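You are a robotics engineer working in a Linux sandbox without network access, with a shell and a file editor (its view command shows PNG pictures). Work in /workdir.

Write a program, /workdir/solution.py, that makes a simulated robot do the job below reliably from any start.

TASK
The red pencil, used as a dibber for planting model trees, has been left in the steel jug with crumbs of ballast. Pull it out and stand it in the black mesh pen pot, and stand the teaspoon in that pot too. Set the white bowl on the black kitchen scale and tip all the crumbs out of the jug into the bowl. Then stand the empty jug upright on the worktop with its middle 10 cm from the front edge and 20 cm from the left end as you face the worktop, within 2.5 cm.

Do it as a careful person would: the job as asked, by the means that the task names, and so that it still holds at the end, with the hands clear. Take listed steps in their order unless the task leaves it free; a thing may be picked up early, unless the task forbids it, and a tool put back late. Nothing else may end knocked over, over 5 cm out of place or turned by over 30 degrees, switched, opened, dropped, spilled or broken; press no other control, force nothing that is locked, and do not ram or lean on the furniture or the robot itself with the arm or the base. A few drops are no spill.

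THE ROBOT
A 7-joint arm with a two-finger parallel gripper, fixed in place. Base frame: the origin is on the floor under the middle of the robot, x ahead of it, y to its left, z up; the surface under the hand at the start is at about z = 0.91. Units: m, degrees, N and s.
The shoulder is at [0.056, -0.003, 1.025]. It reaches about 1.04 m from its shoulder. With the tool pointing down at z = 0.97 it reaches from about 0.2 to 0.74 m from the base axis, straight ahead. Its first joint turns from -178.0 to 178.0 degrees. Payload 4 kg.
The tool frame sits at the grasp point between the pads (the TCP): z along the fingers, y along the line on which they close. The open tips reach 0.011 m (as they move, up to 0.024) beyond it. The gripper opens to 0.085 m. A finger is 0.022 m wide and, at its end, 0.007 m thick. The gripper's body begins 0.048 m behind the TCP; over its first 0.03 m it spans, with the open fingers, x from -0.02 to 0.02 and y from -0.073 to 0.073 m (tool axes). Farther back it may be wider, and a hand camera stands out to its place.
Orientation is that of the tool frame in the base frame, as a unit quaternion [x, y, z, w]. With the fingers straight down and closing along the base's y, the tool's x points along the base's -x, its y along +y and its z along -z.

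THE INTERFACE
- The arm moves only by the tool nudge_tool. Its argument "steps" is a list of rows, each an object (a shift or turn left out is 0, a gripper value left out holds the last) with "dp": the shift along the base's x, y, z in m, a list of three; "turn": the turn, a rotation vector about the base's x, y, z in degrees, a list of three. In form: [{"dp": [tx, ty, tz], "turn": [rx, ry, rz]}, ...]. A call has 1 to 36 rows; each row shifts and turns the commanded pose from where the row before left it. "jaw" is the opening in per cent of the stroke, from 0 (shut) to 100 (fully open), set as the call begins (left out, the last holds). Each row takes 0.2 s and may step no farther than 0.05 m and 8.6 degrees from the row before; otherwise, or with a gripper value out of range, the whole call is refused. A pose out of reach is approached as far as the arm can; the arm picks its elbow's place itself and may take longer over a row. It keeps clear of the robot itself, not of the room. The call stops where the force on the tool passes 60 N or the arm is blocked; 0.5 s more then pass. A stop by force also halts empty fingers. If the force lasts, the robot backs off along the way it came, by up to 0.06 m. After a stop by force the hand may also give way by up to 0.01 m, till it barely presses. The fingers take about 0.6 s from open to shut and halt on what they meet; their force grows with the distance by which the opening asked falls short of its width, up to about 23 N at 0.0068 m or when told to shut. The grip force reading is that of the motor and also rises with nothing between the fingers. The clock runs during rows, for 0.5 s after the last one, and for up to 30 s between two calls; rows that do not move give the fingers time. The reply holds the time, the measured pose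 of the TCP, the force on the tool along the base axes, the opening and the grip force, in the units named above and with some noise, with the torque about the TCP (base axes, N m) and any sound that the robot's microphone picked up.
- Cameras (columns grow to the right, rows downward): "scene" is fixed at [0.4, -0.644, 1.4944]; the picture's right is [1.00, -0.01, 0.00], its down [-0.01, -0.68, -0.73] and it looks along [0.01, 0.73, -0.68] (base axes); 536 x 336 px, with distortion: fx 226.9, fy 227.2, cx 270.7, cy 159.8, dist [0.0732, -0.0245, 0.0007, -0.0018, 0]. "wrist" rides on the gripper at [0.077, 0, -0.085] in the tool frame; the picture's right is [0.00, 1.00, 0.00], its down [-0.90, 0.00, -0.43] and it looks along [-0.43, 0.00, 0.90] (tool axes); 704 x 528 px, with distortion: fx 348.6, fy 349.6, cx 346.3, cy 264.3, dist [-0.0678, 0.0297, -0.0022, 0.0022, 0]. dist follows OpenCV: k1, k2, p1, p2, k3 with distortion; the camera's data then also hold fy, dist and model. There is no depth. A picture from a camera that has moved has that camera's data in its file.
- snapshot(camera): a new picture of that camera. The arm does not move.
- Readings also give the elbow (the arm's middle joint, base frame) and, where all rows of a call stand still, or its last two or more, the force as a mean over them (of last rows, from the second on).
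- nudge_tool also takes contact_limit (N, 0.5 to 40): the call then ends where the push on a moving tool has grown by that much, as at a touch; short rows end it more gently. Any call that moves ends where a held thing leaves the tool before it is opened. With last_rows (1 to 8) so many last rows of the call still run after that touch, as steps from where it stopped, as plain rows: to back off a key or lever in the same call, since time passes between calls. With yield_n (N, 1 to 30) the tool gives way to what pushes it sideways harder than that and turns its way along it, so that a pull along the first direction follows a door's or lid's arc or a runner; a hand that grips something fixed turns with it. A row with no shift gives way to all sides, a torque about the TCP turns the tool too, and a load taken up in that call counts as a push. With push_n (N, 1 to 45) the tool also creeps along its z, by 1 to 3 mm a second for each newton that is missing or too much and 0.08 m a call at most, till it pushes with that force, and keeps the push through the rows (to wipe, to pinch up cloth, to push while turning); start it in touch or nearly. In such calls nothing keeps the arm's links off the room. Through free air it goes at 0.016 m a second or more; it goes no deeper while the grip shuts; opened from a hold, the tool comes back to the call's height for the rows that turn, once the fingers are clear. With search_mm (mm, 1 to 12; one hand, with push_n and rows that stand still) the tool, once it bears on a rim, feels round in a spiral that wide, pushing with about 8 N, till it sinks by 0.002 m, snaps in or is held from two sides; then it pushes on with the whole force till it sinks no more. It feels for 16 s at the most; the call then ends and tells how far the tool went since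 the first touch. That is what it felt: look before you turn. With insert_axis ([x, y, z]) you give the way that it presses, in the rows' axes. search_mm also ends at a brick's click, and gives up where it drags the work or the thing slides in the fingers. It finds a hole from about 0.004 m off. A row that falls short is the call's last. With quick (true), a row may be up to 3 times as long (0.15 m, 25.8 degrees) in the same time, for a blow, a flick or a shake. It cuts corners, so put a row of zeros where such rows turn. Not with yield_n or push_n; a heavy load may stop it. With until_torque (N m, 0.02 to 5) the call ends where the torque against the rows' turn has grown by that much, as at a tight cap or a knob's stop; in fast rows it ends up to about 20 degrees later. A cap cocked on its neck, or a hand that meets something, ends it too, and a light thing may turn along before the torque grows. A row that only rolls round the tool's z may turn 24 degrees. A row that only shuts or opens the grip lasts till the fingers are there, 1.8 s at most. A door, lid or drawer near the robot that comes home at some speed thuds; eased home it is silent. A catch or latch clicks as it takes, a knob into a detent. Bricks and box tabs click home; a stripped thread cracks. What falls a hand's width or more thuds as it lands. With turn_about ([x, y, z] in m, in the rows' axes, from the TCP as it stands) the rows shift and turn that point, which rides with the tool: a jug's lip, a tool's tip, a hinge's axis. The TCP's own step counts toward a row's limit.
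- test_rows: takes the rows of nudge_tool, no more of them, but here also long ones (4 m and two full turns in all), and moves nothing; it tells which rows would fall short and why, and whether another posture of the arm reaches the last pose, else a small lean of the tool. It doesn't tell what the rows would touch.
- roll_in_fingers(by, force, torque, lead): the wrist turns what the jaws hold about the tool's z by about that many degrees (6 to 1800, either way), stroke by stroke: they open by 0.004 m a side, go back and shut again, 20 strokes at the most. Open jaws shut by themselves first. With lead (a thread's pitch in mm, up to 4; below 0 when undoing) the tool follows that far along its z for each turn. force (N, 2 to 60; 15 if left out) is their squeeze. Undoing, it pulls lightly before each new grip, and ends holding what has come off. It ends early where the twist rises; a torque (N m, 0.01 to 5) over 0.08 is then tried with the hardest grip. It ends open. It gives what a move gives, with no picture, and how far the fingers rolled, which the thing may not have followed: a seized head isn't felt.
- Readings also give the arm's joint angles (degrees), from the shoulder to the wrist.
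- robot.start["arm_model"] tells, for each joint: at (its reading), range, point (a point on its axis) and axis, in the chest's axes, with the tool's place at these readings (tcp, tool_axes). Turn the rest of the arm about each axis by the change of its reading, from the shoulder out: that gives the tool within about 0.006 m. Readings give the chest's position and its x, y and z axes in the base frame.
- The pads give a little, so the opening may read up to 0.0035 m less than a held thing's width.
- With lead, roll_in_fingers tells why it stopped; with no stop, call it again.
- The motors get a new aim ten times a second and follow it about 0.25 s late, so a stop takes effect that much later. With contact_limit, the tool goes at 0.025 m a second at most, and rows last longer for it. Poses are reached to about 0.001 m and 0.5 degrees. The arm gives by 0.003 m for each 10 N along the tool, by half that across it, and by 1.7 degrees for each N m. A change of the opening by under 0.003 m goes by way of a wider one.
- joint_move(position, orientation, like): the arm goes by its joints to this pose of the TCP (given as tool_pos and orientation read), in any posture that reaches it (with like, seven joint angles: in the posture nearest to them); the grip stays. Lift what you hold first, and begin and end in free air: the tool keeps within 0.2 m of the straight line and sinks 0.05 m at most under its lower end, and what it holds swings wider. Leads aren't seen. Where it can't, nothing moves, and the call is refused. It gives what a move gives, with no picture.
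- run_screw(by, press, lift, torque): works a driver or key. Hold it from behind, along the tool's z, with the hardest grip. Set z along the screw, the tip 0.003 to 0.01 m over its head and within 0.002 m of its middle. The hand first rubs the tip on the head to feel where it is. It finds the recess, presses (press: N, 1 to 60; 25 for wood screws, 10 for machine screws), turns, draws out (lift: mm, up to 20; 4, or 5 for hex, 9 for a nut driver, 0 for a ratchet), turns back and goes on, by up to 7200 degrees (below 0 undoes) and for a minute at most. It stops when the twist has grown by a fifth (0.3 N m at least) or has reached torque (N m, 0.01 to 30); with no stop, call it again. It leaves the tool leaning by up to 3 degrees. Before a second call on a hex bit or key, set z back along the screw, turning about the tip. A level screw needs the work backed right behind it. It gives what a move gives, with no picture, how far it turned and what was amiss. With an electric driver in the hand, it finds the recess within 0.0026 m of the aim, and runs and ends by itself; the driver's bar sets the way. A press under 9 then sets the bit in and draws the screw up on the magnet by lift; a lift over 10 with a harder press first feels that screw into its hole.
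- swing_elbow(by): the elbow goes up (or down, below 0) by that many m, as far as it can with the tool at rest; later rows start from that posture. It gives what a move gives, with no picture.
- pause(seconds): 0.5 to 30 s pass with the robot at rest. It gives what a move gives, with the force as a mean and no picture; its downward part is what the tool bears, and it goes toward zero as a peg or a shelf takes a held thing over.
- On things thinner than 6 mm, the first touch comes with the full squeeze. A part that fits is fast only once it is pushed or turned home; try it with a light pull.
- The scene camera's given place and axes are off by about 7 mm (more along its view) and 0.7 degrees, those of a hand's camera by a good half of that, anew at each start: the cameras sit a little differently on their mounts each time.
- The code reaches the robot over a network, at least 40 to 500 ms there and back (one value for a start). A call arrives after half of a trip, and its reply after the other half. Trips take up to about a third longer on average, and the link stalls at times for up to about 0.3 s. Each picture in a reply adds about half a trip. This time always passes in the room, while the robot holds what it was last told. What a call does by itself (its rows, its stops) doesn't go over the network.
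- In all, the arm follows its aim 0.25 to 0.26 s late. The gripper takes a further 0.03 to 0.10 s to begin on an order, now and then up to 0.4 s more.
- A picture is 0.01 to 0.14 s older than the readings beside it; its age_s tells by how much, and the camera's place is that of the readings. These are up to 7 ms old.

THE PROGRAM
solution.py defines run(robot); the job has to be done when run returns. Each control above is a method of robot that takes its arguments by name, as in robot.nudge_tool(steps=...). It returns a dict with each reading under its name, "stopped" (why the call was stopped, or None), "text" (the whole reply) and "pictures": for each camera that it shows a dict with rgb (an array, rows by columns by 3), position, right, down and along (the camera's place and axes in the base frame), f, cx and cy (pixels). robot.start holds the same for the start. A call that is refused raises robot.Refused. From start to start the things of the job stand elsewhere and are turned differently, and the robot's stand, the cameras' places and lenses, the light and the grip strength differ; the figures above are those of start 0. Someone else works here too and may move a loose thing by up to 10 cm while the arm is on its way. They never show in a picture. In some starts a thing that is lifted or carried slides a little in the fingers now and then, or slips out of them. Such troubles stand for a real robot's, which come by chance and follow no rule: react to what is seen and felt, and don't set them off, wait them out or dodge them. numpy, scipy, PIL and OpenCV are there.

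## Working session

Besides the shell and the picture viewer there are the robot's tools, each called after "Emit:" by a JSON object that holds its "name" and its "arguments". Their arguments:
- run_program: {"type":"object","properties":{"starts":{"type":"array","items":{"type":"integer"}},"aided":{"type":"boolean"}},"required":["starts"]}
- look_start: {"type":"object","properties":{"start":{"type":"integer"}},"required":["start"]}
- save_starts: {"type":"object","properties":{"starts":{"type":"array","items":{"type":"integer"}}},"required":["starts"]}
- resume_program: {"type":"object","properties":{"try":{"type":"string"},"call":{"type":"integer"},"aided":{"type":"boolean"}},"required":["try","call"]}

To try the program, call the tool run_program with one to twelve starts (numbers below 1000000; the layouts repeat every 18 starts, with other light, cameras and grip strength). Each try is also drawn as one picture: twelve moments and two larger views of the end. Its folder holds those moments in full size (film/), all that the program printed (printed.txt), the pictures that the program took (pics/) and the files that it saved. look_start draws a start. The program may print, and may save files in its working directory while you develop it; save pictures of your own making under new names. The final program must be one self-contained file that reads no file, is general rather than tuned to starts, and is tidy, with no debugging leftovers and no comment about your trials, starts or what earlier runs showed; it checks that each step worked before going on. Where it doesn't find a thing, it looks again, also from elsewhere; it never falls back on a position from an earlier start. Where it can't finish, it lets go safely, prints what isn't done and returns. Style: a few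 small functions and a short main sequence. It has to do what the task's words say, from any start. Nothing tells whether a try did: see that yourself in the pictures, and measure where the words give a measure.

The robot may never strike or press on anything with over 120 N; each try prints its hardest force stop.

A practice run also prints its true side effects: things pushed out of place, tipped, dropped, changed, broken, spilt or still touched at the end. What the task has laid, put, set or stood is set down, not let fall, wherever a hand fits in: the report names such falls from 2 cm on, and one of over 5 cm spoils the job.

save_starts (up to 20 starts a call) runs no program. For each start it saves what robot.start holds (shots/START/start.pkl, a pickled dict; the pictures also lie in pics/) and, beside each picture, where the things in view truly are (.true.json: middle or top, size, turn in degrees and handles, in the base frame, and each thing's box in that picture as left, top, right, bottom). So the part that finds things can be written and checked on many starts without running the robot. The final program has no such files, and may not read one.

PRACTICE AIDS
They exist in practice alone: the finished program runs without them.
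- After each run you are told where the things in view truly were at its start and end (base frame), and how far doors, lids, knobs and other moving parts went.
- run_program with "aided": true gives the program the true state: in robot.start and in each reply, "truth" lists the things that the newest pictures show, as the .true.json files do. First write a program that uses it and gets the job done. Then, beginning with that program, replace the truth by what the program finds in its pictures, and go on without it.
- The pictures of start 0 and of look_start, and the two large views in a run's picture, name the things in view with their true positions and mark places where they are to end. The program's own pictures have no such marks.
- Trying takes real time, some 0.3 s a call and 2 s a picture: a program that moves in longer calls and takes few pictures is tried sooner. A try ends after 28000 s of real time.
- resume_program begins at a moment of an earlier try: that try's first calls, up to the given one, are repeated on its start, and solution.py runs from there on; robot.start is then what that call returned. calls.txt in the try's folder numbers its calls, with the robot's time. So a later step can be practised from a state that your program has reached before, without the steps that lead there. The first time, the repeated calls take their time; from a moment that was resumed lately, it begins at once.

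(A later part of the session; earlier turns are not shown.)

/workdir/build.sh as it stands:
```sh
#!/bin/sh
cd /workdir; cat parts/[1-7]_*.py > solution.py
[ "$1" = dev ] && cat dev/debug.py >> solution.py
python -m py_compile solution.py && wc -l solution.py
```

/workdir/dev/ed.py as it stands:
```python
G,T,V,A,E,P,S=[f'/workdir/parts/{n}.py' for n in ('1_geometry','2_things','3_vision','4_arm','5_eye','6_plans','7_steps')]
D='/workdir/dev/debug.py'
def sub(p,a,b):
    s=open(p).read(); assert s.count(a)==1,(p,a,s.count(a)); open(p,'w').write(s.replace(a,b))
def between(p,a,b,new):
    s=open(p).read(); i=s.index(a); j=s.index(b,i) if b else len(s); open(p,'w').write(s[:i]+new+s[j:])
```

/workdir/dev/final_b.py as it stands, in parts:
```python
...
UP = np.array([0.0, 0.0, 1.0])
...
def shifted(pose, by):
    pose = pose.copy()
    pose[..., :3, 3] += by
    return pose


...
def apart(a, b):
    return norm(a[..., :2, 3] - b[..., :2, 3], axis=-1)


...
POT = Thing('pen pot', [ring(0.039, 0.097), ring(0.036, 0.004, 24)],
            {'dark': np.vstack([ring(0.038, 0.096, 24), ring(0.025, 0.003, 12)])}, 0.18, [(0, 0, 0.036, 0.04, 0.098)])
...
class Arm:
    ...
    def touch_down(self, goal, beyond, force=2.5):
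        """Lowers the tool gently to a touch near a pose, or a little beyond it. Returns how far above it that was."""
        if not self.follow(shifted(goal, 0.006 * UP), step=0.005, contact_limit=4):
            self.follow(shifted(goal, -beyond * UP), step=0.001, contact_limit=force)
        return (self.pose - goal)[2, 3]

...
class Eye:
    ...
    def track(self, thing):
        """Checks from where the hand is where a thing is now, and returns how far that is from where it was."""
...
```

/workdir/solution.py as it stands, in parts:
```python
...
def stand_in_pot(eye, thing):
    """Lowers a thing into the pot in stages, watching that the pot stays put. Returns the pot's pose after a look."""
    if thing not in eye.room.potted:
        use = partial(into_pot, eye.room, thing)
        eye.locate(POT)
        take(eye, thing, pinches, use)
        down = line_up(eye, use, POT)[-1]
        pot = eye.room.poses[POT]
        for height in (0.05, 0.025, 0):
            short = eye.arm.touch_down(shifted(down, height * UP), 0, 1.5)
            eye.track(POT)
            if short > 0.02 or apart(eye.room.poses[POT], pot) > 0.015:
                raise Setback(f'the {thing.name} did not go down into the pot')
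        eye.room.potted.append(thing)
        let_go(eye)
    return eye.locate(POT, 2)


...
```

```bash
cd /workdir && for s in 12 10 5; do echo == $s; grep -h 'touch #\|track #.* pen pot\|SETBACK\|held.*spoon\|load.*spoon' runs/047_start$s/log.txt | cut -c1-120 | tail -32; done
```

```text
== 12
 track #107 pen pot 0.19 vis 0.76 err[-1.2 -0.7 0.0] yaw 0/-91 slope 0 tilt 0/0 z[0.91, 1.008]
 touch #137 -1.8 [0.1 0.1 0.6] [-50 46 1.5 59 6.0 61 -28]
 load #142 teaspoon 0.12 gap 28.3 grip [46 -0.0 26] 180/15 err[-0.3 -0.0 0.2] yaw 104/104 slope 0 tilt 0/0 z[0.948, 0.96
 load #150 teaspoon 0.04 gap 28.3 grip [46 -0.0 26] 180/15 err[0.1 0.2 -0.8] yaw -60/-60 slope 82 tilt 82/82 z[1.04, 1.1
  held #152 teaspoon gap 28.3 err[0.1 0.3 -0.8] yaw -60/-60 slope 82 tilt 82/82 z[1.04, 1.18]
 track #152 pen pot 0.25 vis 0.67 err[0.7 -0.6 0.0] yaw 0/-91 slope 0 tilt 0/0 z[0.91, 1.008]
 touch #155 0.4 [-0.5 -0.3 0.4] [94 21 47 120 49 78 49]
  held #157 teaspoon gap 28.3 err[0.7 -0.5 -0.4] yaw -60/-59 slope 82 tilt 82/82 z[0.965, 1.105]
 track #157 pen pot 0.16 vis 0.57 err[0.9 -2.6 0.0] yaw 0/-91 slope 0 tilt 0/0 z[0.91, 1.008]
 touch #159 -0.3 [0.4 -0.4 -0.6] [94 24 48 122 48 73 46]
  held #161 teaspoon gap 28.3 err[0.8 -0.4 -1.2] yaw -61/-59 slope 82 tilt 82/82 z[0.939, 1.08]
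 track #161 pen pot 0.19 vis 0.57 err[3.1 -5.8 0.0] yaw 0/-91 slope 0 tilt 0/0 z[0.91, 1.008]
 touch #163 1.1 [0.2 -0.1 -0.1] [92 28 46 124 47 69 44]
  held #165 teaspoon gap 28.3 err[0.8 -0.7 -0.8] yaw -61/-59 slope 82 tilt 82/82 z[0.916, 1.056]
 track #165 pen pot 0.09 vis 0.75 err[3.3 -17 0.0] yaw 0/-91 slope 0 tilt 0/0 z[0.91, 1.008]
SETBACK 165 the teaspoon did not go down into the pot
 load #168 teaspoon 0.05 gap 28.3 grip [46 -0.0 26] 180/15 err[0.5 0.2 -0.4] yaw -61/-59 slope 82 tilt 82/82 z[1.037, 1.
 touch #172 -8.1 [-0.3 -0.2 -0.1] [-32 40 -1.0 72 -13 60 57]
 touch #193 -0.5 [0.0 0.3 -0.4] [-43 48 -2.8 66 -39 68 76]
 load #198 teaspoon 0.07 gap 5.7 grip [19 -0.0 30] 180/35 err[0.6 1.3 -2.3] yaw -157/-157 slope 0 tilt 15/14 z[0.95, 0.9
 load #202 teaspoon 0.04 gap 5.7 grip [19 -0.0 30] 180/35 err[1.7 -2.6 -0.2] yaw -60/-62 slope 85 tilt 85/77 z[1.039, 1.
  held #204 teaspoon gap 5.7 err[1.7 -2.6 -0.2] yaw -60/-62 slope 85 tilt 85/77 z[1.039, 1.179]
 track #204 pen pot 0.23 vis 0.80 err[0.1 -1.9 0.0] yaw 0/-91 slope 0 tilt 0/0 z[0.91, 1.008]
 touch #207 -0.3 [1.1 -0.1 -0.9] [53 7.3 3.5 117 46 81 52]
  held #209 teaspoon gap 5.7 err[1.1 -2.5 -0.1] yaw -60/-62 slope 85 tilt 85/77 z[0.976, 1.116]
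 track #209 pen pot 0.20 vis 0.76 err[1.0 -1.1 0.0] yaw 0/-91 slope 0 tilt 0/0 z[0.91, 1.008]
 touch #211 1.1 [-1.3 0.0 0.9] [53 9.6 3.4 119 47 78 49]
  held #213 teaspoon gap 5.7 err[1.8 -2.2 0.4] yaw -59/-62 slope 85 tilt 85/77 z[0.953, 1.092]
 track #213 pen pot 0.23 vis 0.82 err[0.9 -1.9 0.0] yaw 0/-91 slope 0 tilt 0/0 z[0.91, 1.008]
 touch #215 1.3 [-0.3 -0.8 -0.4] [52 12 3.3 122 48 74 45]
  held #217 teaspoon gap 5.7 err[1.4 -2.3 -0.4] yaw -64/-64 slope 85 tilt 85/77 z[0.928, 1.067]
 track #217 pen pot 0.16 vis 0.80 err[-1.1 -3.9 0.0] yaw 0/-91 slope 0 tilt 0/0 z[0.91, 1.008]
== 10
 track #51 pen pot 0.24 vis 0.67 err[0.1 -0.5 0.0] yaw 0/35 slope 0 tilt 0/0 z[0.91, 1.008]
 touch #54 -0.7 [0.2 -0.6 -0.1] [13 9.2 -0.5 84 -20 79 -110]
 track #56 pen pot 0.29 vis 0.87 err[-0.0 -0.6 0.0] yaw 0/35 slope 0 tilt 0/0 z[0.91, 1.008]
 touch #58 -0.2 [0.5 0.1 -0.1] [13 9.5 -0.7 88 -19 74 -110]
 track #60 pen pot 0.26 vis 0.85 err[-0.2 -1.3 0.0] yaw 0/35 slope 0 tilt 0/0 z[0.91, 1.008]
SETBACK 60 the pencil did not go down into the pot
 touch #67 3.3 [0.5 0.4 -0.5] [-17 54 3.9 67 52 79 -120]
 touch #92 0.2 [-0.2 0.4 0.7] [-27 48 3.2 64 34 73 -104]
 track #103 pen pot 0.19 vis 0.64 err[-0.5 -1.2 0.0] yaw 0/35 slope 0 tilt 0/0 z[0.91, 1.008]
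 touch #106 0.1 [0.5 0.6 0.5] [-6.9 7.7 -9.1 99 -42 70 -88]
 track #108 pen pot 0.19 vis 0.53 err[-0.8 1.0 0.0] yaw 0/35 slope 0 tilt 0/0 z[0.91, 1.008]
 touch #110 -0.7 [0.1 0.5 -0.6] [-3.2 8.5 -5.0 103 -44 66 -84]
 track #112 pen pot 0.21 vis 0.69 err[0.3 -0.6 0.0] yaw 0/35 slope 0 tilt 0/0 z[0.91, 1.008]
 touch #114 -0.0 [-0.2 -0.4 -0.1] [-3.4 10 -5.2 106 -45 63 -80]
 track #116 pen pot 0.26 vis 0.75 err[-0.5 1.4 0.0] yaw 0/35 slope 0 tilt 0/0 z[0.91, 1.008]
 touch #143 0.2 [0.2 1.0 0.5] [-2.6 23 3.5 112 42 56 -122]
 load #148 teaspoon 0.06 gap 8.2 grip [-39 0.0 26] 0/35 err[0.4 1.5 -0.4] yaw -100/-101 slope 0 tilt 0/2 z[0.948, 0.963]
SETBACK 149 the teaspoon slipped out of the fingers
 touch #172 0.2 [-0.9 -0.5 0.3] [-75 46 -42 91 -8.7 78 124]
 load #177 teaspoon 0.06 gap 5.5 grip [22 -0.0 25] 180/45 err[0.9 8.8 -0.7] yaw -95/-94 slope 0 tilt 0/177 z[0.947, 0.96
 load #181 teaspoon 0.07 gap 5.5 grip [22 -0.0 25] 180/45 err[0.3 0.1 -6.8] yaw 0/3 slope 85 tilt 85/98 z[1.046, 1.186]
  held #183 teaspoon gap 5.5 err[0.3 0.1 -6.8] yaw 1/3 slope 85 tilt 85/98 z[1.046, 1.186]
 track #183 pen pot 0.19 vis 0.69 err[1.8 0.9 0.0] yaw 0/35 slope 0 tilt 0/0 z[0.91, 1.008]
 touch #186 -0.2 [-0.2 -0.3 -0.6] [41 -1.2 -4.0 118 44 41 107]
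  held #188 teaspoon gap 5.5 err[-0.4 0.1 -7.0] yaw -1/2 slope 85 tilt 85/97 z[0.983, 1.123]
 track #188 pen pot 0.25 vis 0.86 err[2.4 0.6 0.0] yaw 0/35 slope 0 tilt 0/0 z[0.91, 1.008]
 touch #190 0.4 [0.6 -0.7 -0.2] [41 0.7 -4.2 121 48 38 101]
  held #192 teaspoon gap 5.5 err[-0.0 0.6 -6.3] yaw 0/2 slope 85 tilt 85/97 z[0.958, 1.098]
 track #192 pen pot 0.23 vis 0.86 err[2.8 0.6 0.0] yaw 0/35 slope 0 tilt 0/0 z[0.91, 1.008]
 touch #194 -0.4 [0.7 0.4 -0.4] [41 3.1 -4.1 124 53 35 95]
  held #196 teaspoon gap 5.5 err[-0.1 0.2 -7.0] yaw 1/3 slope 85 tilt 85/98 z[0.933, 1.073]
 track #196 pen pot 0.18 vis 0.81 err[4.1 0.3 0.0] yaw 0/35 slope 0 tilt 0/0 z[0.91, 1.008]
== 5
 touch #47 0.3 [0.6 -0.2 0.7] [8.3 31 -7.5 98 -38 26 66]
 track #54 pen pot 0.22 vis 0.86 err[0.9 1.4 0.0] yaw 0/-57 slope 0 tilt 0/0 z[0.91, 1.008]
 touch #57 -0.8 [0.2 0.0 -0.3] [29 4.2 -3.2 92 21 78 105]
 track #59 pen pot 0.26 vis 0.92 err[-0.4 2.0 0.0] yaw 0/-56 slope 0 tilt 0/0 z[0.91, 1.008]
 touch #61 0.3 [0.1 0.3 0.5] [29 5.1 -3.2 95 21 74 103]
 track #63 pen pot 0.23 vis 0.87 err[-2.5 3.3 0.0] yaw 0/-55 slope 0 tilt 0/0 z[0.91, 1.008]
SETBACK 63 the pencil did not go down into the pot
 touch #71 1.6 [0.3 0.0 1.0] [-70 26 0.9 130 -74 59 152]
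 touch #94 0.2 [-0.4 0.4 -0.6] [-49 15 -1.6 119 -35 42 93]
SETBACK 97 the pencil slipped out of the fingers
 touch #120 -0.0 [-0.4 0.1 1.0] [-50 25 -3.4 109 -48 44 105]
 track #132 pen pot 0.18 vis 0.68 err[-1.5 -0.3 0.0] yaw 0/-55 slope 0 tilt 0/0 z[0.91, 1.008]
 touch #135 -0.4 [0.1 0.4 0.0] [46 4.3 1.2 105 43 72 81]
 track #137 pen pot 0.16 vis 0.62 err[1.4 1.8 0.0] yaw 0/-55 slope 0 tilt 0/0 z[0.91, 1.008]
 touch #139 0.0 [0.2 0.6 0.5] [46 5.5 1.0 108 44 69 77]
 track #141 pen pot 0.18 vis 0.74 err[0.9 -0.4 0.0] yaw 0/-55 slope 0 tilt 0/0 z[0.91, 1.008]
 touch #143 5.6 [0.9 0.0 0.4] [46 6.6 0.9 111 45 66 75]
 track #145 pen pot 0.20 vis 0.75 err[1.2 -0.2 0.0] yaw 0/-56 slope 0 tilt 0/0 z[0.91, 1.008]
 touch #174 -0.1 [-0.3 0.1 1.2] [-36 63 3.8 39 43 70 -87]
 load #179 teaspoon 0.09 gap 6.1 grip [22 -0.0 25] 180/45 err[-0.9 -1.3 -0.3] yaw 68/67 slope 0 tilt 0/6 z[0.946, 0.963]
 load #184 teaspoon 0.05 gap 6.1 grip [22 -0.0 25] 180/45 err[-0.0 -0.3 -1.1] yaw 61/53 slope 85 tilt 85/85 z[1.04, 1.18
  held #186 teaspoon gap 6.1 err[-0.0 -0.3 -1.1] yaw 61/54 slope 85 tilt 85/85 z[1.04, 1.18]
 track #186 pen pot 0.21 vis 0.67 err[-0.2 2.4 0.0] yaw 0/-56 slope 0 tilt 0/0 z[0.91, 1.008]
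 touch #189 -0.0 [-0.1 0.1 -0.8] [-10 0.2 1.3 116 -46 59 -86]
  held #191 teaspoon gap 6.1 err[-0.8 0.3 -0.5] yaw 58/50 slope 85 tilt 85/85 z[0.977, 1.118]
 track #191 pen pot 0.25 vis 0.85 err[-0.3 2.1 0.0] yaw 0/-56 slope 0 tilt 0/0 z[0.91, 1.008]
 touch #193 -0.8 [0.4 -0.5 -0.2] [-10 1.9 1.1 120 -48 55 -81]
  held #195 teaspoon gap 6.1 err[-0.5 -0.5 -1.3] yaw 64/55 slope 85 tilt 85/85 z[0.952, 1.092]
 track #195 pen pot 0.25 vis 0.86 err[0.7 2.0 0.0] yaw 0/-56 slope 0 tilt 0/0 z[0.91, 1.008]
 touch #197 -0.2 [0.3 0.0 0.1] [-10 4.2 1.2 122 -51 52 -76]
  held #199 teaspoon gap 6.1 err[-0.1 -0.0 -1.0] yaw 56/48 slope 85 tilt 85/84 z[0.927, 1.067]
 track #199 pen pot 0.18 vis 0.82 err[-1.2 3.3 0.0] yaw 0/-56 slope 0 tilt 0/0 z[0.91, 1.008]
```

```bash
cd /workdir/dev && cat > e13.py <<'E'
from ed import *
sub(S,'''        pot = eye.room.poses[POT]
        for height in (0.05, 0.025, 0):
            short = eye.arm.touch_down(shifted(down, height * UP), 0, 1.5)
            eye.track(POT)
            if short > 0.02 or apart(eye.room.poses[POT], pot) > 0.015:
''','''        for height in (0.05, 0.025, 0):
            if eye.arm.touch_down(shifted(down, height * UP), 0, 1.5) > 0.02 or eye.track(POT) > 0.015:
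''')
E
python e13.py && cd .. && ./build.sh && cp solution.py dev/final_c.py && diff dev/final_b.py solution.py; awk 'length>122' solution.py | wc -l; python -m pyflakes solution.py 2>&1 | head; python -c "print([(s,s%18) for s in range(1008,1026)])"
```

```text
1132 solution.py
198a199
> HELD_PENCIL = Thing('pencil, held by its flats', mirrored(SHAFT + [0, 0.0034, 0]), PENCIL.spots, 0)
356,357c357,358
< def visible(thing, views, pose):
<     return np.max([view.sample(view.clear, carried(pose, thing.points)[None]) for view in views], 0).mean()
---
> def visible(thing, views, poses):
>     return np.max([view.sample(view.clear, carried(poses, thing.points)) for view in views], 0).mean(1)
741c742
<             if near and thing not in (sought, CORNER, SCALE) and visible(thing, self.views, pose) > 0.5:
---
>             if near and thing not in (sought, CORNER, SCALE) and visible(thing, self.views, pose[None])[0] > 0.5:
772c773
<         part = visible(model, views, pose)
---
>         part = visible(model, views, pose[None])[0]
789c790,791
<         scores = match(HELD_SPOON if thing is SPOON else thing, views, poses, 2.5)
---
>         model = {SPOON: HELD_SPOON, PENCIL: HELD_PENCIL}.get(thing, thing)
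>         scores = match(model, views, poses, 2.5) / (visible(model, views, poses) + 0.3)
889c891,892
<     for place in carried(room.poses[CORNER], plane([0.27, -0.6, 0.008], (0.18, 0.5), 0.06).reshape(-1, 3)):
---
>     places = carried(room.poses[CORNER], plane([0.27, -0.6, 0], (0.18, 0.5), 0.06).reshape(-1, 3))
>     for place, height in product(places, (0.008, 0.04)):
891,892c894,895
<         cost += 20 * max(norm(place[:2]) - 0.72, 0)
<         yield from ((cost, keys, grip) for _, keys, _ in onto(place, grip))
---
>         cost += 20 * max(norm(place[:2]) - 0.72, 0) + 200 * height
>         yield from ((cost, keys, grip) for _, keys, _ in onto(place + height * UP, grip))
995c998
<     if eye.arm.touch_down(keys[-1], 0.02) > 0.015:
---
>     if eye.arm.touch_down(keys[-1], 0.05) > 0.015 and thing in VESSELS:
1009c1012
<     """Lowers a thing to the pot's floor and lets go, unless that is done. Returns the pot's pose after a look."""
---
>     """Lowers a thing into the pot in stages, watching that the pot stays put. Returns the pot's pose after a look."""
1014,1016c1017,1020
<         keys = line_up(eye, use, POT)
<         if eye.arm.touch_down(keys[-1], 0, 1.5) > 0.02 or eye.track(POT) > 0.02:
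<             raise Setback(f'the {thing.name} did not go down into the pot')
---
>         down = line_up(eye, use, POT)[-1]
>         for height in (0.05, 0.025, 0):
>             if eye.arm.touch_down(shifted(down, height * UP), 0, 1.5) > 0.02 or eye.track(POT) > 0.015:
>                 raise Setback(f'the {thing.name} did not go down into the pot')
1090c1094
<     for _ in range(2):
---
>     for _ in range(4):
1094a1099
>                 eye.check_load()
1107a1113,1114
>             if eye.arm.load:
>                 break
0
python3.13: No module named pyflakes
[(1008, 0), (1009, 1), (1010, 2), (1011, 3), (1012, 4), (1013, 5), (1014, 6), (1015, 7), (1016, 8), (1017, 9), (1018, 10), (1019, 11), (1020, 12), (1021, 13), (1022, 14), (1023, 15), (1024, 16), (1025, 17)]
```

Emit:
{"name": "run_program", "arguments": {"starts": [1008,1009,1010,1011,1012,1013,1014,1015,1016]}}

```text
start 1008: the program ran to its end; ended at 501 s after 251 calls; force stops 0; side effects: none; picture: runs/048_start1008/film.png
truly, at the start (base frame, m): pencil middle [0.667, 0.398, 0.914], turned -131.0 degrees; pen pot middle [0.419, 0.038, 0.959], turned 137.0 degrees; teaspoon middle [0.453, -0.458, 0.917], turned -18.0 degrees; mixing bowl middle [0.554, -0.187, 0.944], turned -175.0 degrees; kitchen scale pan top [0.616, 0.05, 0.928], turned -90.0 degrees; ballast jug middle [0.748, 0.25, 0.968], turned -40.0 degrees; kitchen scale tare button middle [0.512, -0.005, 0.929], slid to -0.0 (shut 0.0, open 0.002)
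truly, at the end (base frame, m): pencil middle [0.428, 0.025, 0.986], turned -61.0 degrees; pen pot middle [0.419, 0.038, 0.959], turned 137.0 degrees; teaspoon middle [0.42, 0.013, 0.98], turned 143.0 degrees; mixing bowl middle [0.618, 0.047, 0.962], turned 143.0 degrees; kitchen scale pan top [0.616, 0.05, 0.928], turned -90.0 degrees; ballast jug middle [0.484, 0.394, 0.968], turned -38.0 degrees; small enamel tin middle [0.62, 0.448, 1.018], turned 180.0 degrees; small enamel tin middle [0.62, 0.448, 0.946], turned 180.0 degrees
truly, parts that move: kitchen scale tare button slides from 0 (shut) to 2 (open) mm: -0 at the start, -0 to -0 on the way, -0 at the end
Setback: the pencil slipped out of the fingers.
All done.

start 1009: the program ran to its end; ended at 458 s after 227 calls; force stops 0; side effects: none; picture: runs/048_start1009/film.png
truly, at the start (base frame, m): pencil middle [0.667, 0.298, 0.914], turned -131.0 degrees; pen pot middle [0.475, 0.161, 0.959], turned -86.0 degrees; teaspoon middle [0.439, -0.277, 0.917], turned -85.0 degrees; mixing bowl middle [0.51, -0.483, 0.944], turned -87.0 degrees; kitchen scale pan top [0.616, -0.05, 0.928], turned -90.0 degrees; ballast jug middle [0.737, 0.176, 0.968], turned -40.0 degrees; small enamel tin middle [0.62, 0.348, 1.018], turned 180.0 degrees
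truly, at the end (base frame, m): pencil middle [0.487, 0.15, 0.986], turned -42.0 degrees; pen pot middle [0.475, 0.161, 0.959], turned -86.0 degrees; teaspoon middle [0.467, 0.184, 0.98], turned -21.0 degrees; mixing bowl middle [0.617, -0.051, 0.962], turned -46.0 degrees; kitchen scale pan top [0.616, -0.05, 0.928], turned -90.0 degrees; ballast jug middle [0.485, 0.29, 0.968], turned -60.0 degrees; small enamel tin middle [0.62, 0.348, 1.018], turned 180.0 degrees; small enamel tin middle [0.62, 0.348, 0.946], turned 180.0 degrees
truly, parts that move: kitchen scale tare button slides from 0 (shut) to 2 (open) mm: -0 at the start, -0 to -0 on the way, -0 at the end
All done.

start 1010: the program ran to its end; ended at 453 s after 227 calls; force stops 0; side effects: none; picture: runs/048_start1010/film.png
truly, at the start (base frame, m): pencil middle [0.617, 0.348, 0.914], turned -131.0 degrees; pen pot middle [0.498, 0.204, 0.959], turned 88.0 degrees; teaspoon middle [0.354, -0.473, 0.917], turned -103.0 degrees; mixing bowl middle [0.658, -0.359, 0.944], turned 89.0 degrees; kitchen scale pan top [0.566, 0.0, 0.928], turned -90.0 degrees; ballast jug middle [0.701, 0.196, 0.968], turned -40.0 degrees; hobby cupboard worktop top [0.638, -0.55, 0.91], turned -90.0 degrees; small enamel tin middle [0.57, 0.398, 1.018], turned 180.0 degrees; small enamel tin middle [0.57, 0.398, 0.946], turned 180.0 degrees; kitchen scale tare button middle [0.462, -0.055, 0.929], slid to -0.0 (shut 0.0, open 0.002)
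truly, at the end (base frame, m): pencil middle [0.512, 0.196, 0.986], turned -36.0 degrees; pen pot middle [0.498, 0.204, 0.959], turned 88.0 degrees; teaspoon middle [0.513, 0.229, 0.983], turned -120.0 degrees; mixing bowl middle [0.567, -0.003, 0.962], turned 110.0 degrees; kitchen scale pan top [0.566, 0.0, 0.928], turned -90.0 degrees; ballast jug middle [0.434, 0.339, 0.968], turned -60.0 degrees; hobby cupboard worktop top [0.638, -0.55, 0.91], turned -90.0 degrees; small enamel tin middle [0.57, 0.398, 1.018], turned 180.0 degrees; small enamel tin middle [0.57, 0.398, 0.946], turned 180.0 degrees; kitchen scale middle [0.548, 0.0, 0.919], turned -90.0 degrees
truly, parts that move: kitchen scale tare button slides from 0 (shut) to 2 (open) mm: -0 at the start, -0 to -0 on the way, -0 at the end; top left hobby cupboard drawer slides from 0 (shut) to 475 (open) mm: 0 at the start, 0 to 0 on the way, 0 at the end; second left hobby cupboard drawer slides from 0 (shut) to 475 (open) mm: 0 at the start, 0 to 0 on the way, 0 at the end; left hobby cupboard cupboard door turns from 0 (shut) to 94 (open) degrees: 0 at the start, 0 to 0 on the way, 0 at the end
All done.

start 1011: the program ran to its end; ended at 525 s after 256 calls; force stops 0; side effects: none; picture: runs/048_start1011/film.png
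truly, at the start (base frame, m): pencil middle [0.617, 0.349, 0.914], turned -131.0 degrees; pen pot middle [0.383, 0.2, 0.959], turned -93.0 degrees; teaspoon middle [0.519, -0.482, 0.917], turned -156.0 degrees; mixing bowl middle [0.63, -0.258, 0.944], turned 108.0 degrees; kitchen scale pan top [0.566, 0.0, 0.928], turned -90.0 degrees; ballast jug middle [0.61, 0.18, 0.968], turned -40.0 degrees; hobby cupboard worktop top [0.638, -0.55, 0.91], turned -90.0 degrees; kitchen scale tare button middle [0.462, -0.055, 0.929], slid to -0.0 (shut 0.0, open 0.002); kitchen scale middle [0.548, 0.0, 0.919], turned -90.0 degrees
truly, at the end (base frame, m): pencil middle [0.383, 0.214, 0.986], turned 89.0 degrees; pen pot middle [0.379, 0.198, 0.959], turned -95.0 degrees; teaspoon middle [0.369, 0.2, 0.974], turned 97.0 degrees; mixing bowl middle [0.567, 0.001, 0.962], turned 130.0 degrees; kitchen scale pan top [0.566, 0.0, 0.928], turned -90.0 degrees; ballast jug middle [0.427, 0.359, 0.968], turned 94.0 degrees; small enamel tin middle [0.57, 0.398, 1.018], turned -180.0 degrees; small enamel tin middle [0.57, 0.398, 0.946], turned -180.0 degrees; kitchen scale middle [0.548, 0.0, 0.919], turned -90.0 degrees; kitchen scale tare button middle [0.462, -0.055, 0.929], slid to -0.0 (shut 0.0, open 0.002)
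truly, parts that move: kitchen scale tare button slides from 0 (shut) to 2 (open) mm: -0 at the start, -0 to -0 on the way, -0 at the end; second left hobby cupboard drawer slides from 0 (shut) to 475 (open) mm: 0 at the start, 0 to 0 on the way, 0 at the end; top left hobby cupboard drawer slides from 0 (shut) to 475 (open) mm: 0 at the start, 0 to 0 on the way, 0 at the end
Setback: the bowl has been moved.
All done.

start 1012: the program ran to its end; ended at 453 s after 226 calls; force stops 0; side effects: none; picture: runs/048_start1012/film.png
truly, at the start (base frame, m): pencil middle [0.667, 0.348, 0.914], turned -131.0 degrees; pen pot middle [0.45, 0.168, 0.959], turned 174.0 degrees; teaspoon middle [0.437, -0.441, 0.917], turned 137.0 degrees; mixing bowl middle [0.681, -0.213, 0.944], turned 63.0 degrees; kitchen scale pan top [0.616, 0.0, 0.928], turned -90.0 degrees; ballast jug middle [0.732, 0.19, 0.968], turned -40.0 degrees; hobby cupboard worktop top [0.688, -0.55, 0.91], turned -90.0 degrees; small enamel tin middle [0.62, 0.398, 1.018], turned 180.0 degrees; small enamel tin middle [0.62, 0.398, 0.946], turned 180.0 degrees; kitchen scale tare button middle [0.512, -0.055, 0.929], slid to -0.0 (shut 0.0, open 0.002); kitchen scale middle [0.598, 0.0, 0.919], turned -90.0 degrees
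truly, at the end (base frame, m): pencil middle [0.463, 0.158, 0.986], turned -33.0 degrees; pen pot middle [0.45, 0.168, 0.959], turned 174.0 degrees; teaspoon middle [0.456, 0.184, 0.979], turned 40.0 degrees; mixing bowl middle [0.617, 0.002, 0.962], turned 84.0 degrees; kitchen scale pan top [0.616, 0.0, 0.928], turned -90.0 degrees; ballast jug middle [0.475, 0.36, 0.968], turned 100.0 degrees; hobby cupboard worktop top [0.688, -0.55, 0.91], turned -90.0 degrees; small enamel tin middle [0.62, 0.398, 1.018], turned 180.0 degrees; small enamel tin middle [0.62, 0.398, 0.946], turned 180.0 degrees; kitchen scale middle [0.598, 0.0, 0.919], turned -90.0 degrees
truly, parts that move: kitchen scale tare button slides from 0 (shut) to 2 (open) mm: -0 at the start, -0 to -0 on the way, -0 at the end; second left hobby cupboard drawer slides from 0 (shut) to 475 (open) mm: 0 at the start, 0 to 0 on the way, 0 at the end; left hobby cupboard cupboard door turns from 0 (shut) to 94 (open) degrees: 0 at the start, 0 to 0 on the way, 0 at the end
All done.

start 1013: the program ran to its end; ended at 510 s after 272 calls; force stops 0; side effects: none; picture: runs/048_start1013/film.png
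truly, at the start (base frame, m): pencil middle [0.667, 0.298, 0.914], turned -131.0 degrees; pen pot middle [0.421, 0.126, 0.959], turned -57.0 degrees; teaspoon middle [0.51, -0.638, 0.917], turned 60.0 degrees; mixing bowl middle [0.607, -0.317, 0.944], turned -165.0 degrees; kitchen scale pan top [0.616, -0.05, 0.928], turned -90.0 degrees; ballast jug middle [0.723, 0.148, 0.968], turned -40.0 degrees; hobby cupboard worktop top [0.688, -0.6, 0.91], turned -90.0 degrees; kitchen scale tare button middle [0.512, -0.105, 0.929], slid to -0.0 (shut 0.0, open 0.002)
truly, at the end (base frame, m): pencil middle [0.428, 0.109, 0.986], turned -42.0 degrees; pen pot middle [0.421, 0.126, 0.959], turned -57.0 degrees; teaspoon middle [0.428, 0.127, 0.973], turned 74.0 degrees; mixing bowl middle [0.617, -0.052, 0.962], turned 177.0 degrees; kitchen scale pan top [0.616, -0.05, 0.928], turned -90.0 degrees; ballast jug middle [0.48, 0.311, 0.968], turned 81.0 degrees; hobby cupboard worktop top [0.688, -0.6, 0.91], turned -90.0 degrees; small enamel tin middle [0.62, 0.348, 1.018], turned 180.0 degrees; small enamel tin middle [0.62, 0.348, 0.946], turned 180.0 degrees; kitchen scale middle [0.598, -0.05, 0.919], turned -90.0 degrees
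truly, parts that move: kitchen scale tare button slides from 0 (shut) to 2 (open) mm: -0 at the start, -0 to -0 on the way, -0 at the end; top left hobby cupboard drawer slides from 0 (shut) to 475 (open) mm: 0 at the start, 0 to 0 on the way, 0 at the end
Setback: the scale is no longer where it was.
All done.

start 1014: the program ran to its end; ended at 483 s after 229 calls; force stops 0; side effects: none; picture: runs/048_start1014/film.png
truly, at the start (base frame, m): pencil middle [0.575, 0.29, 1.033], turned -95.0 degrees; pen pot middle [0.401, 0.174, 0.959], turned 57.0 degrees; teaspoon middle [0.389, -0.523, 0.917], turned -154.0 degrees; mixing bowl middle [0.665, -0.227, 0.944], turned 90.0 degrees; kitchen scale pan top [0.566, 0.0, 0.928], turned -90.0 degrees; ballast jug middle [0.594, 0.23, 0.968], turned -40.0 degrees; hobby cupboard worktop top [0.638, -0.55, 0.91], turned -90.0 degrees; kitchen scale tare button middle [0.462, -0.055, 0.929], slid to -0.0 (shut 0.0, open 0.002); kitchen scale middle [0.548, 0.0, 0.919], turned -90.0 degrees; small enamel tin middle [0.57, 0.398, 1.018], turned 180.0 degrees
truly, at the end (base frame, m): pencil middle [0.401, 0.189, 0.985], turned -96.0 degrees; pen pot middle [0.401, 0.174, 0.959], turned 57.0 degrees; teaspoon middle [0.411, 0.156, 0.98], turned -62.0 degrees; mixing bowl middle [0.567, -0.002, 0.962], turned 110.0 degrees; kitchen scale pan top [0.566, 0.0, 0.928], turned -90.0 degrees; ballast jug middle [0.423, 0.357, 0.968], turned 121.0 degrees; hobby cupboard worktop top [0.638, -0.55, 0.91], turned -90.0 degrees; small enamel tin middle [0.57, 0.398, 1.018], turned 180.0 degrees; small enamel tin middle [0.57, 0.398, 0.946], turned 180.0 degrees; kitchen scale middle [0.548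, 0.0, 0.919], turned -90.0 degrees; kitchen scale tare button middle [0.462, -0.055, 0.929], slid to -0.0 (shut 0.0, open 0.002)
truly, parts that move: kitchen scale tare button slides from 0 (shut) to 2 (open) mm: -0 at the start, -0 to -0 on the way, -0 at the end
All done.

start 1015: the program ran to its end; ended at 482 s after 249 calls; force stops 0; side effects: none; picture: runs/048_start1015/film.png
truly, at the start (base frame, m): pencil middle [0.667, 0.348, 0.914], turned -131.0 degrees; pen pot middle [0.443, 0.166, 0.959], turned -71.0 degrees; teaspoon middle [0.475, -0.413, 0.917], turned -32.0 degrees; mixing bowl middle [0.651, -0.267, 0.944], turned -102.0 degrees; kitchen scale pan top [0.616, 0.0, 0.928], turned -90.0 degrees; ballast jug middle [0.723, 0.181, 0.968], turned -40.0 degrees; hobby cupboard worktop top [0.688, -0.55, 0.91], turned -90.0 degrees; small enamel tin middle [0.62, 0.398, 1.018], turned 180.0 degrees; small enamel tin middle [0.62, 0.398, 0.946], turned 180.0 degrees
truly, at the end (base frame, m): pencil middle [0.455, 0.154, 0.986], turned -40.0 degrees; pen pot middle [0.443, 0.166, 0.959], turned -71.0 degrees; teaspoon middle [0.468, 0.166, 0.981], turned 135.0 degrees; mixing bowl middle [0.619, 0.0, 0.962], turned -102.0 degrees; kitchen scale pan top [0.616, 0.0, 0.928], turned -90.0 degrees; ballast jug middle [0.479, 0.358, 0.968], turned 82.0 degrees; hobby cupboard worktop top [0.688, -0.55, 0.91], turned -90.0 degrees; small enamel tin middle [0.62, 0.398, 1.018], turned 180.0 degrees; small enamel tin middle [0.62, 0.398, 0.946], turned 180.0 degrees; kitchen scale middle [0.598, 0.0, 0.919], turned -90.0 degrees; kitchen scale tare button middle [0.512, -0.055, 0.929], slid to -0.0 (shut 0.0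, open 0.002)
truly, parts that move: kitchen scale tare button slides from 0 (shut) to 2 (open) mm: -0 at the start, -0 to -0 on the way, -0 at the end
Setback: the jug slipped out of the fingers.
All done.

start 1016: the program ran to its end; ended at 541 s after 261 calls; force stops 0; side effects: none; picture: runs/048_start1016/film.png
truly, at the start (base frame, m): pencil middle [0.717, 0.349, 0.914], turned -131.0 degrees; pen pot middle [0.491, 0.196, 0.959], turned 3.0 degrees; teaspoon middle [0.538, -0.391, 0.917], turned -22.0 degrees; mixing bowl middle [0.637, -0.211, 0.944], turned -66.0 degrees; kitchen scale pan top [0.666, 0.0, 0.928], turned -90.0 degrees; ballast jug middle [0.633, 0.235, 0.968], turned -40.0 degrees; kitchen scale tare button middle [0.562, -0.055, 0.929], slid to -0.0 (shut 0.0, open 0.002)
truly, at the end (base frame, m): pencil middle [0.5, 0.182, 0.986], turned -36.0 degrees; pen pot middle [0.491, 0.196, 0.959], turned 3.0 degrees; teaspoon middle [0.506, 0.193, 0.976], turned 141.0 degrees; mixing bowl middle [0.665, -0.001, 0.962], turned -49.0 degrees; kitchen scale pan top [0.666, 0.0, 0.928], turned -90.0 degrees; ballast jug middle [0.532, 0.338, 0.968], turned -79.0 degrees; small enamel tin middle [0.67, 0.398, 1.018], turned -180.0 degrees; small enamel tin middle [0.67, 0.398, 0.946], turned -180.0 degrees
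truly, parts that move: kitchen scale tare button slides from 0 (shut) to 2 (open) mm: -0 at the start, -0 to -0 on the way, -0 at the end; top left hobby cupboard drawer slides from 0 (shut) to 475 (open) mm: 0 at the start, 0 to 0 on the way, 0 at the end; second left hobby cupboard drawer slides from 0 (shut) to 475 (open) mm: 0 at the start, 0 to 0 on the way, 0 at the end; left hobby cupboard cupboard door turns from 0 (shut) to 94 (open) degrees: 0 at the start, 0 to 0 on the way, 0 at the end
Setback: the pencil was hemmed in.
All done.
```

Emit:
{"name": "run_program", "arguments": {"starts": [1017,1018,1019,1020,1021,1022,1023,1024,1025]}}

```text
start 1017: the program ran to its end; ended at 467 s after 223 calls; force stops 0; side effects: none; picture: runs/049_start1017/film.png
truly, at the start (base frame, m): pencil middle [0.575, 0.29, 1.033], turned -102.0 degrees; pen pot middle [0.428, 0.16, 0.959], turned -23.0 degrees; teaspoon middle [0.479, -0.604, 0.917], turned 24.0 degrees; mixing bowl middle [0.426, -0.198, 0.944], turned -13.0 degrees; kitchen scale pan top [0.566, 0.0, 0.928], turned -90.0 degrees; ballast jug middle [0.587, 0.229, 0.968], turned -40.0 degrees; hobby cupboard worktop top [0.638, -0.55, 0.91], turned -90.0 degrees; kitchen scale tare button middle [0.462, -0.055, 0.929], slid to -0.0 (shut 0.0, open 0.002); kitchen scale middle [0.548, 0.0, 0.919], turned -90.0 degrees
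truly, at the end (base frame, m): pencil middle [0.432, 0.174, 0.985], turned -102.0 degrees; pen pot middle [0.428, 0.16, 0.959], turned -23.0 degrees; teaspoon middle [0.457, 0.148, 0.983], turned 162.0 degrees; mixing bowl middle [0.57, -0.001, 0.962], turned -31.0 degrees; kitchen scale pan top [0.566, 0.0, 0.928], turned -90.0 degrees; ballast jug middle [0.44, 0.344, 0.968], turned -20.0 degrees; small enamel tin middle [0.57, 0.398, 1.018], turned 180.0 degrees; small enamel tin middle [0.57, 0.398, 0.946], turned 180.0 degrees; kitchen scale middle [0.548, 0.0, 0.919], turned -90.0 degrees
truly, parts that move: kitchen scale tare button slides from 0 (shut) to 2 (open) mm: -0 at the start, -0 to -0 on the way, -0 at the end; top left hobby cupboard drawer slides from 0 (shut) to 475 (open) mm: 0 at the start, 0 to 0 on the way, 0 at the end
All done.

start 1018: the program ran to its end; ended at 416 s after 229 calls; force stops 0; side effects: none; picture: runs/049_start1018/film.png
truly, at the start (base frame, m): pencil middle [0.634, 0.271, 0.986], turned -79.0 degrees; pen pot middle [0.444, 0.172, 0.959], turned 35.0 degrees; teaspoon middle [0.409, -0.248, 0.917], turned -100.0 degrees; mixing bowl middle [0.565, -0.197, 0.944], turned -158.0 degrees; kitchen scale pan top [0.616, 0.0, 0.928], turned -90.0 degrees; ballast jug middle [0.653, 0.253, 0.968], turned -40.0 degrees; kitchen scale tare button middle [0.512, -0.055, 0.929], slid to -0.0 (shut 0.0, open 0.002); kitchen scale middle [0.598, 0.0, 0.919], turned -90.0 degrees; small enamel tin middle [0.62, 0.398, 1.018], turned 180.0 degrees
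truly, at the end (base frame, m): pencil middle [0.447, 0.187, 0.985], turned -102.0 degrees; pen pot middle [0.444, 0.172, 0.959], turned 35.0 degrees; teaspoon middle [0.451, 0.148, 0.981], turned 56.0 degrees; mixing bowl middle [0.618, 0.0, 0.962], turned -179.0 degrees; kitchen scale pan top [0.616, 0.0, 0.928], turned -90.0 degrees; ballast jug middle [0.488, 0.345, 0.968], turned -21.0 degrees; small enamel tin middle [0.62, 0.398, 1.018], turned 180.0 degrees; small enamel tin middle [0.62, 0.398, 0.946], turned 180.0 degrees; kitchen scale middle [0.598, 0.0, 0.919], turned -90.0 degrees
truly, parts that move: kitchen scale tare button slides from 0 (shut) to 2 (open) mm: -0 at the start, -0 to -0 on the way, -0 at the end; top left hobby cupboard drawer slides from 0 (shut) to 475 (open) mm: 0 at the start, 0 to 0 on the way, 0 at the end
All done.

start 1019: the program ran to its end; ended at 456 s after 244 calls; force stops 0; side effects: none; picture: runs/049_start1019/film.png
truly, at the start (base frame, m): pencil middle [0.667, 0.298, 0.914], turned -131.0 degrees; pen pot middle [0.491, 0.115, 0.959], turned -89.0 degrees; teaspoon middle [0.747, -0.372, 0.917], turned 110.0 degrees; mixing bowl middle [0.549, -0.315, 0.944], turned 159.0 degrees; kitchen scale pan top [0.616, -0.05, 0.928], turned -90.0 degrees; ballast jug middle [0.725, 0.174, 0.968], turned -40.0 degrees; hobby cupboard worktop top [0.688, -0.6, 0.91], turned -90.0 degrees; small enamel tin middle [0.62, 0.348, 1.018], turned 180.0 degrees; small enamel tin middle [0.62, 0.348, 0.946], turned 180.0 degrees
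truly, at the end (base frame, m): pencil middle [0.506, 0.108, 0.985], turned -29.0 degrees; pen pot middle [0.491, 0.115, 0.959], turned -89.0 degrees; teaspoon middle [0.497, 0.131, 0.979], turned 52.0 degrees; mixing bowl middle [0.617, -0.05, 0.962], turned 179.0 degrees; kitchen scale pan top [0.616, -0.05, 0.928], turned -90.0 degrees; ballast jug middle [0.478, 0.309, 0.968], turned 94.0 degrees; hobby cupboard worktop top [0.688, -0.6, 0.91], turned -90.0 degrees; small enamel tin middle [0.62, 0.348, 1.018], turned 180.0 degrees; small enamel tin middle [0.62, 0.348, 0.946], turned 180.0 degrees; kitchen scale middle [0.598, -0.05, 0.919], turned -90.0 degrees; kitchen scale tare button middle [0.512, -0.105, 0.929], slid to -0.0 (shut 0.0, open 0.002)
truly, parts that move: kitchen scale tare button slides from 0 (shut) to 2 (open) mm: -0 at the start, -0 to -0 on the way, -0 at the end; second left hobby cupboard drawer slides from 0 (shut) to 475 (open) mm: 0 at the start, 0 to 0 on the way, 0 at the end
Setback: the teaspoon has been moved.
All done.

start 1020: the program ran to its end; ended at 476 s after 230 calls; force stops 0; side effects: none; picture: runs/049_start1020/film.png
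truly, at the start (base frame, m): pencil middle [0.572, 0.34, 1.051], turned -91.0 degrees; pen pot middle [0.37, 0.028, 0.959], turned -106.0 degrees; teaspoon middle [0.477, -0.591, 0.917], turned 103.0 degrees; mixing bowl middle [0.493, -0.427, 0.944], turned -89.0 degrees; kitchen scale pan top [0.566, 0.0, 0.928], turned -90.0 degrees; ballast jug middle [0.623, 0.258, 0.968], turned -40.0 degrees; hobby cupboard worktop top [0.638, -0.55, 0.91], turned -90.0 degrees; kitchen scale tare button middle [0.462, -0.055, 0.929], slid to -0.0 (shut 0.0, open 0.002); kitchen scale middle [0.548, 0.0, 0.919], turned -90.0 degrees
truly, at the end (base frame, m): pencil middle [0.371, 0.012, 0.986], turned -79.0 degrees; pen pot middle [0.37, 0.028, 0.959], turned -106.0 degrees; teaspoon middle [0.381, 0.029, 0.975], turned -65.0 degrees; mixing bowl middle [0.566, 0.002, 0.962], turned -70.0 degrees; kitchen scale pan top [0.566, 0.0, 0.928], turned -90.0 degrees; ballast jug middle [0.433, 0.34, 0.968], turned -61.0 degrees; hobby cupboard worktop top [0.638, -0.55, 0.91], turned -90.0 degrees; small enamel tin middle [0.57, 0.398, 1.018], turned -180.0 degrees; small enamel tin middle [0.57, 0.398, 0.946], turned -180.0 degrees; kitchen scale middle [0.548, 0.0, 0.919], turned -90.0 degrees
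truly, parts that move: kitchen scale tare button slides from 0 (shut) to 2 (open) mm: -0 at the start, -0 to -0 on the way, -0 at the end
All done.

start 1021: the program ran to its end; ended at 461 s after 240 calls; force stops 0; side effects: none; picture: runs/049_start1021/film.png
truly, at the start (base frame, m): pencil middle [0.667, 0.348, 0.914], turned -131.0 degrees; pen pot middle [0.493, 0.155, 0.959], turned 179.0 degrees; teaspoon middle [0.433, -0.513, 0.917], turned -120.0 degrees; mixing bowl middle [0.769, -0.291, 0.944], turned -99.0 degrees; kitchen scale pan top [0.616, 0.0, 0.928], turned -90.0 degrees; ballast jug middle [0.709, 0.191, 0.968], turned -40.0 degrees
truly, at the end (base frame, m): pencil middle [0.508, 0.148, 0.986], turned -33.0 degrees; pen pot middle [0.493, 0.155, 0.959], turned 179.0 degrees; teaspoon middle [0.508, 0.181, 0.983], turned -115.0 degrees; mixing bowl middle [0.618, -0.001, 0.962], turned -99.0 degrees; kitchen scale pan top [0.616, 0.0, 0.928], turned -90.0 degrees; ballast jug middle [0.477, 0.358, 0.968], turned 101.0 degrees; small enamel tin middle [0.62, 0.398, 1.018], turned 180.0 degrees; small enamel tin middle [0.62, 0.398, 0.946], turned 180.0 degrees; kitchen scale middle [0.598, 0.0, 0.919], turned -90.0 degrees
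truly, parts that move: kitchen scale tare button slides from 0 (shut) to 2 (open) mm: -0 at the start, -0 to -0 on the way, -0 at the end
All done.

start 1022: the program ran to its end; ended at 533 s after 270 calls; force stops 0; side effects: none; picture: runs/049_start1022/film.png
truly, at the start (base frame, m): pencil middle [0.667, 0.348, 0.914], turned -131.0 degrees; pen pot middle [0.523, 0.191, 0.959], turned 176.0 degrees; teaspoon middle [0.439, -0.527, 0.917], turned 63.0 degrees; mixing bowl middle [0.545, -0.264, 0.944], turned 169.0 degrees; kitchen scale pan top [0.616, 0.0, 0.928], turned -90.0 degrees; ballast jug middle [0.751, 0.24, 0.968], turned -40.0 degrees; kitchen scale tare button middle [0.512, -0.055, 0.929], slid to -0.0 (shut 0.0, open 0.002)
truly, at the end (base frame, m): pencil middle [0.542, 0.188, 0.985], turned -33.0 degrees; pen pot middle [0.528, 0.196, 0.959], turned 176.0 degrees; teaspoon middle [0.517, 0.216, 0.978], turned -21.0 degrees; mixing bowl middle [0.617, 0.001, 0.962], turned -133.0 degrees; kitchen scale pan top [0.616, 0.0, 0.928], turned -90.0 degrees; ballast jug middle [0.486, 0.352, 0.968], turned 33.0 degrees; small enamel tin middle [0.62, 0.398, 1.018], turned 180.0 degrees; small enamel tin middle [0.62, 0.398, 0.946], turned 180.0 degrees; kitchen scale middle [0.598, 0.0, 0.919], turned -90.0 degrees
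truly, parts that move: kitchen scale tare button slides from 0 (shut) to 2 (open) mm: -0 at the start, -0 to -0 on the way, -0 at the end; top left hobby cupboard drawer slides from 0 (shut) to 475 (open) mm: 0 at the start, 0 to 0 on the way, 0 at the end; second left hobby cupboard drawer slides from 0 (shut) to 475 (open) mm: 0 at the start, 0 to 0 on the way, 0 at the end; left hobby cupboard cupboard door turns from 0 (shut) to 94 (open) degrees: 0 at the start, 0 to 0 on the way, 0 at the end
Setback: the teaspoon slipped out of the fingers.
All done.

start 1023: the program ran to its end; ended at 411 s after 223 calls; force stops 0; side effects: none; picture: runs/049_start1023/film.png
truly, at the start (base frame, m): pencil middle [0.617, 0.298, 0.914], turned -131.0 degrees; pen pot middle [0.371, -0.109, 0.959], turned 110.0 degrees; teaspoon middle [0.36, -0.262, 0.917], turned 86.0 degrees; mixing bowl middle [0.531, -0.392, 0.944], turned 83.0 degrees; kitchen scale pan top [0.566, -0.05, 0.928], turned -90.0 degrees; ballast jug middle [0.612, 0.132, 0.968], turned -40.0 degrees; kitchen scale tare button middle [0.462, -0.105, 0.929], slid to -0.0 (shut 0.0, open 0.002); kitchen scale middle [0.548, -0.05, 0.919], turned -90.0 degrees; small enamel tin middle [0.57, 0.348, 1.018], turned 180.0 degrees
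truly, at the end (base frame, m): pencil middle [0.377, -0.124, 0.986], turned -74.0 degrees; pen pot middle [0.369, -0.109, 0.959], turned 109.0 degrees; teaspoon middle [0.366, -0.134, 0.981], turned 139.0 degrees; mixing bowl middle [0.567, -0.049, 0.962], turned 105.0 degrees; kitchen scale pan top [0.566, -0.05, 0.928], turned -90.0 degrees; ballast jug middle [0.435, 0.293, 0.968], turned -39.0 degrees; small enamel tin middle [0.57, 0.348, 1.018], turned 180.0 degrees; small enamel tin middle [0.57, 0.348, 0.946], turned 180.0 degrees
truly, parts that move: kitchen scale tare button slides from 0 (shut) to 2 (open) mm: -0 at the start, -0 to -0 on the way, -0 at the end; top left hobby cupboard drawer slides from 0 (shut) to 475 (open) mm: 0 at the start, 0 to 0 on the way, 0 at the end
All done.

start 1024: the program ran to its end; ended at 484 s after 232 calls; force stops 0; side effects: none; picture: runs/049_start1024/film.png
truly, at the start (base frame, m): pencil middle [0.617, 0.348, 0.914], turned -131.0 degrees; pen pot middle [0.409, 0.192, 0.959], turned 94.0 degrees; teaspoon middle [0.438, -0.44, 0.917], turned -113.0 degrees; mixing bowl middle [0.646, -0.274, 0.944], turned -80.0 degrees; kitchen scale pan top [0.566, 0.0, 0.928], turned -90.0 degrees; ballast jug middle [0.675, 0.202, 0.968], turned -40.0 degrees; kitchen scale tare button middle [0.462, -0.055, 0.929], slid to -0.0 (shut 0.0, open 0.002); kitchen scale middle [0.548, 0.0, 0.919], turned -90.0 degrees
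truly, at the end (base frame, m): pencil middle [0.424, 0.184, 0.986], turned -20.0 degrees; pen pot middle [0.409, 0.192, 0.959], turned 94.0 degrees; teaspoon middle [0.413, 0.221, 0.983], turned -108.0 degrees; mixing bowl middle [0.568, 0.002, 0.962], turned -60.0 degrees; kitchen scale pan top [0.566, 0.0, 0.928], turned -90.0 degrees; ballast jug middle [0.424, 0.357, 0.968], turned 120.0 degrees; small enamel tin middle [0.57, 0.398, 1.018], turned 180.0 degrees; small enamel tin middle [0.57, 0.398, 0.946], turned 180.0 degrees; kitchen scale middle [0.548, 0.0, 0.919], turned -90.0 degrees; kitchen scale tare button middle [0.462, -0.055, 0.929], slid to -0.0 (shut 0.0, open 0.002)
truly, parts that move: kitchen scale tare button slides from 0 (shut) to 2 (open) mm: -0 at the start, -0 to -0 on the way, -0 at the end; top left hobby cupboard drawer slides from 0 (shut) to 475 (open) mm: 0 at the start, 0 to 0 on the way, 0 at the end; second left hobby cupboard drawer slides from 0 (shut) to 475 (open) mm: 0 at the start, 0 to 0 on the way, 0 at the end; left hobby cupboard cupboard door turns from 0 (shut) to 94 (open) degrees: 0 at the start, 0 to 0 on the way, 0 at the end
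All done.

start 1025: the program ran to its end; ended at 430 s after 219 calls; force stops 0; side effects: none; picture: runs/049_start1025/film.png
truly, at the start (base frame, m): pencil middle [0.571, 0.243, 1.032], turned -109.0 degrees; pen pot middle [0.391, 0.104, 0.959], turned -126.0 degrees; teaspoon middle [0.462, -0.498, 0.917], turned 55.0 degrees; mixing bowl middle [0.501, -0.256, 0.944], turned 74.0 degrees; kitchen scale pan top [0.566, -0.05, 0.928], turned -90.0 degrees; ballast jug middle [0.574, 0.191, 0.968], turned -40.0 degrees; hobby cupboard worktop top [0.638, -0.6, 0.91], turned -90.0 degrees; small enamel tin middle [0.57, 0.348, 1.018], turned 180.0 degrees; small enamel tin middle [0.57, 0.348, 0.946], turned 180.0 degrees
truly, at the end (base frame, m): pencil middle [0.386, 0.118, 0.985], turned -103.0 degrees; pen pot middle [0.382, 0.104, 0.959], turned -130.0 degrees; teaspoon middle [0.371, 0.107, 0.974], turned 90.0 degrees; mixing bowl middle [0.567, -0.051, 0.962], turned 94.0 degrees; kitchen scale pan top [0.566, -0.05, 0.928], turned -90.0 degrees; ballast jug middle [0.437, 0.29, 0.968], turned -40.0 degrees; hobby cupboard worktop top [0.638, -0.6, 0.91], turned -90.0 degrees; small enamel tin middle [0.57, 0.348, 1.018], turned 180.0 degrees; small enamel tin middle [0.57, 0.348, 0.946], turned 180.0 degrees; kitchen scale middle [0.548, -0.05, 0.919], turned -90.0 degrees
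truly, parts that move: kitchen scale tare button slides from 0 (shut) to 2 (open) mm: -0 at the start, -0 to -0 on the way, -0 at the end
All done.
```

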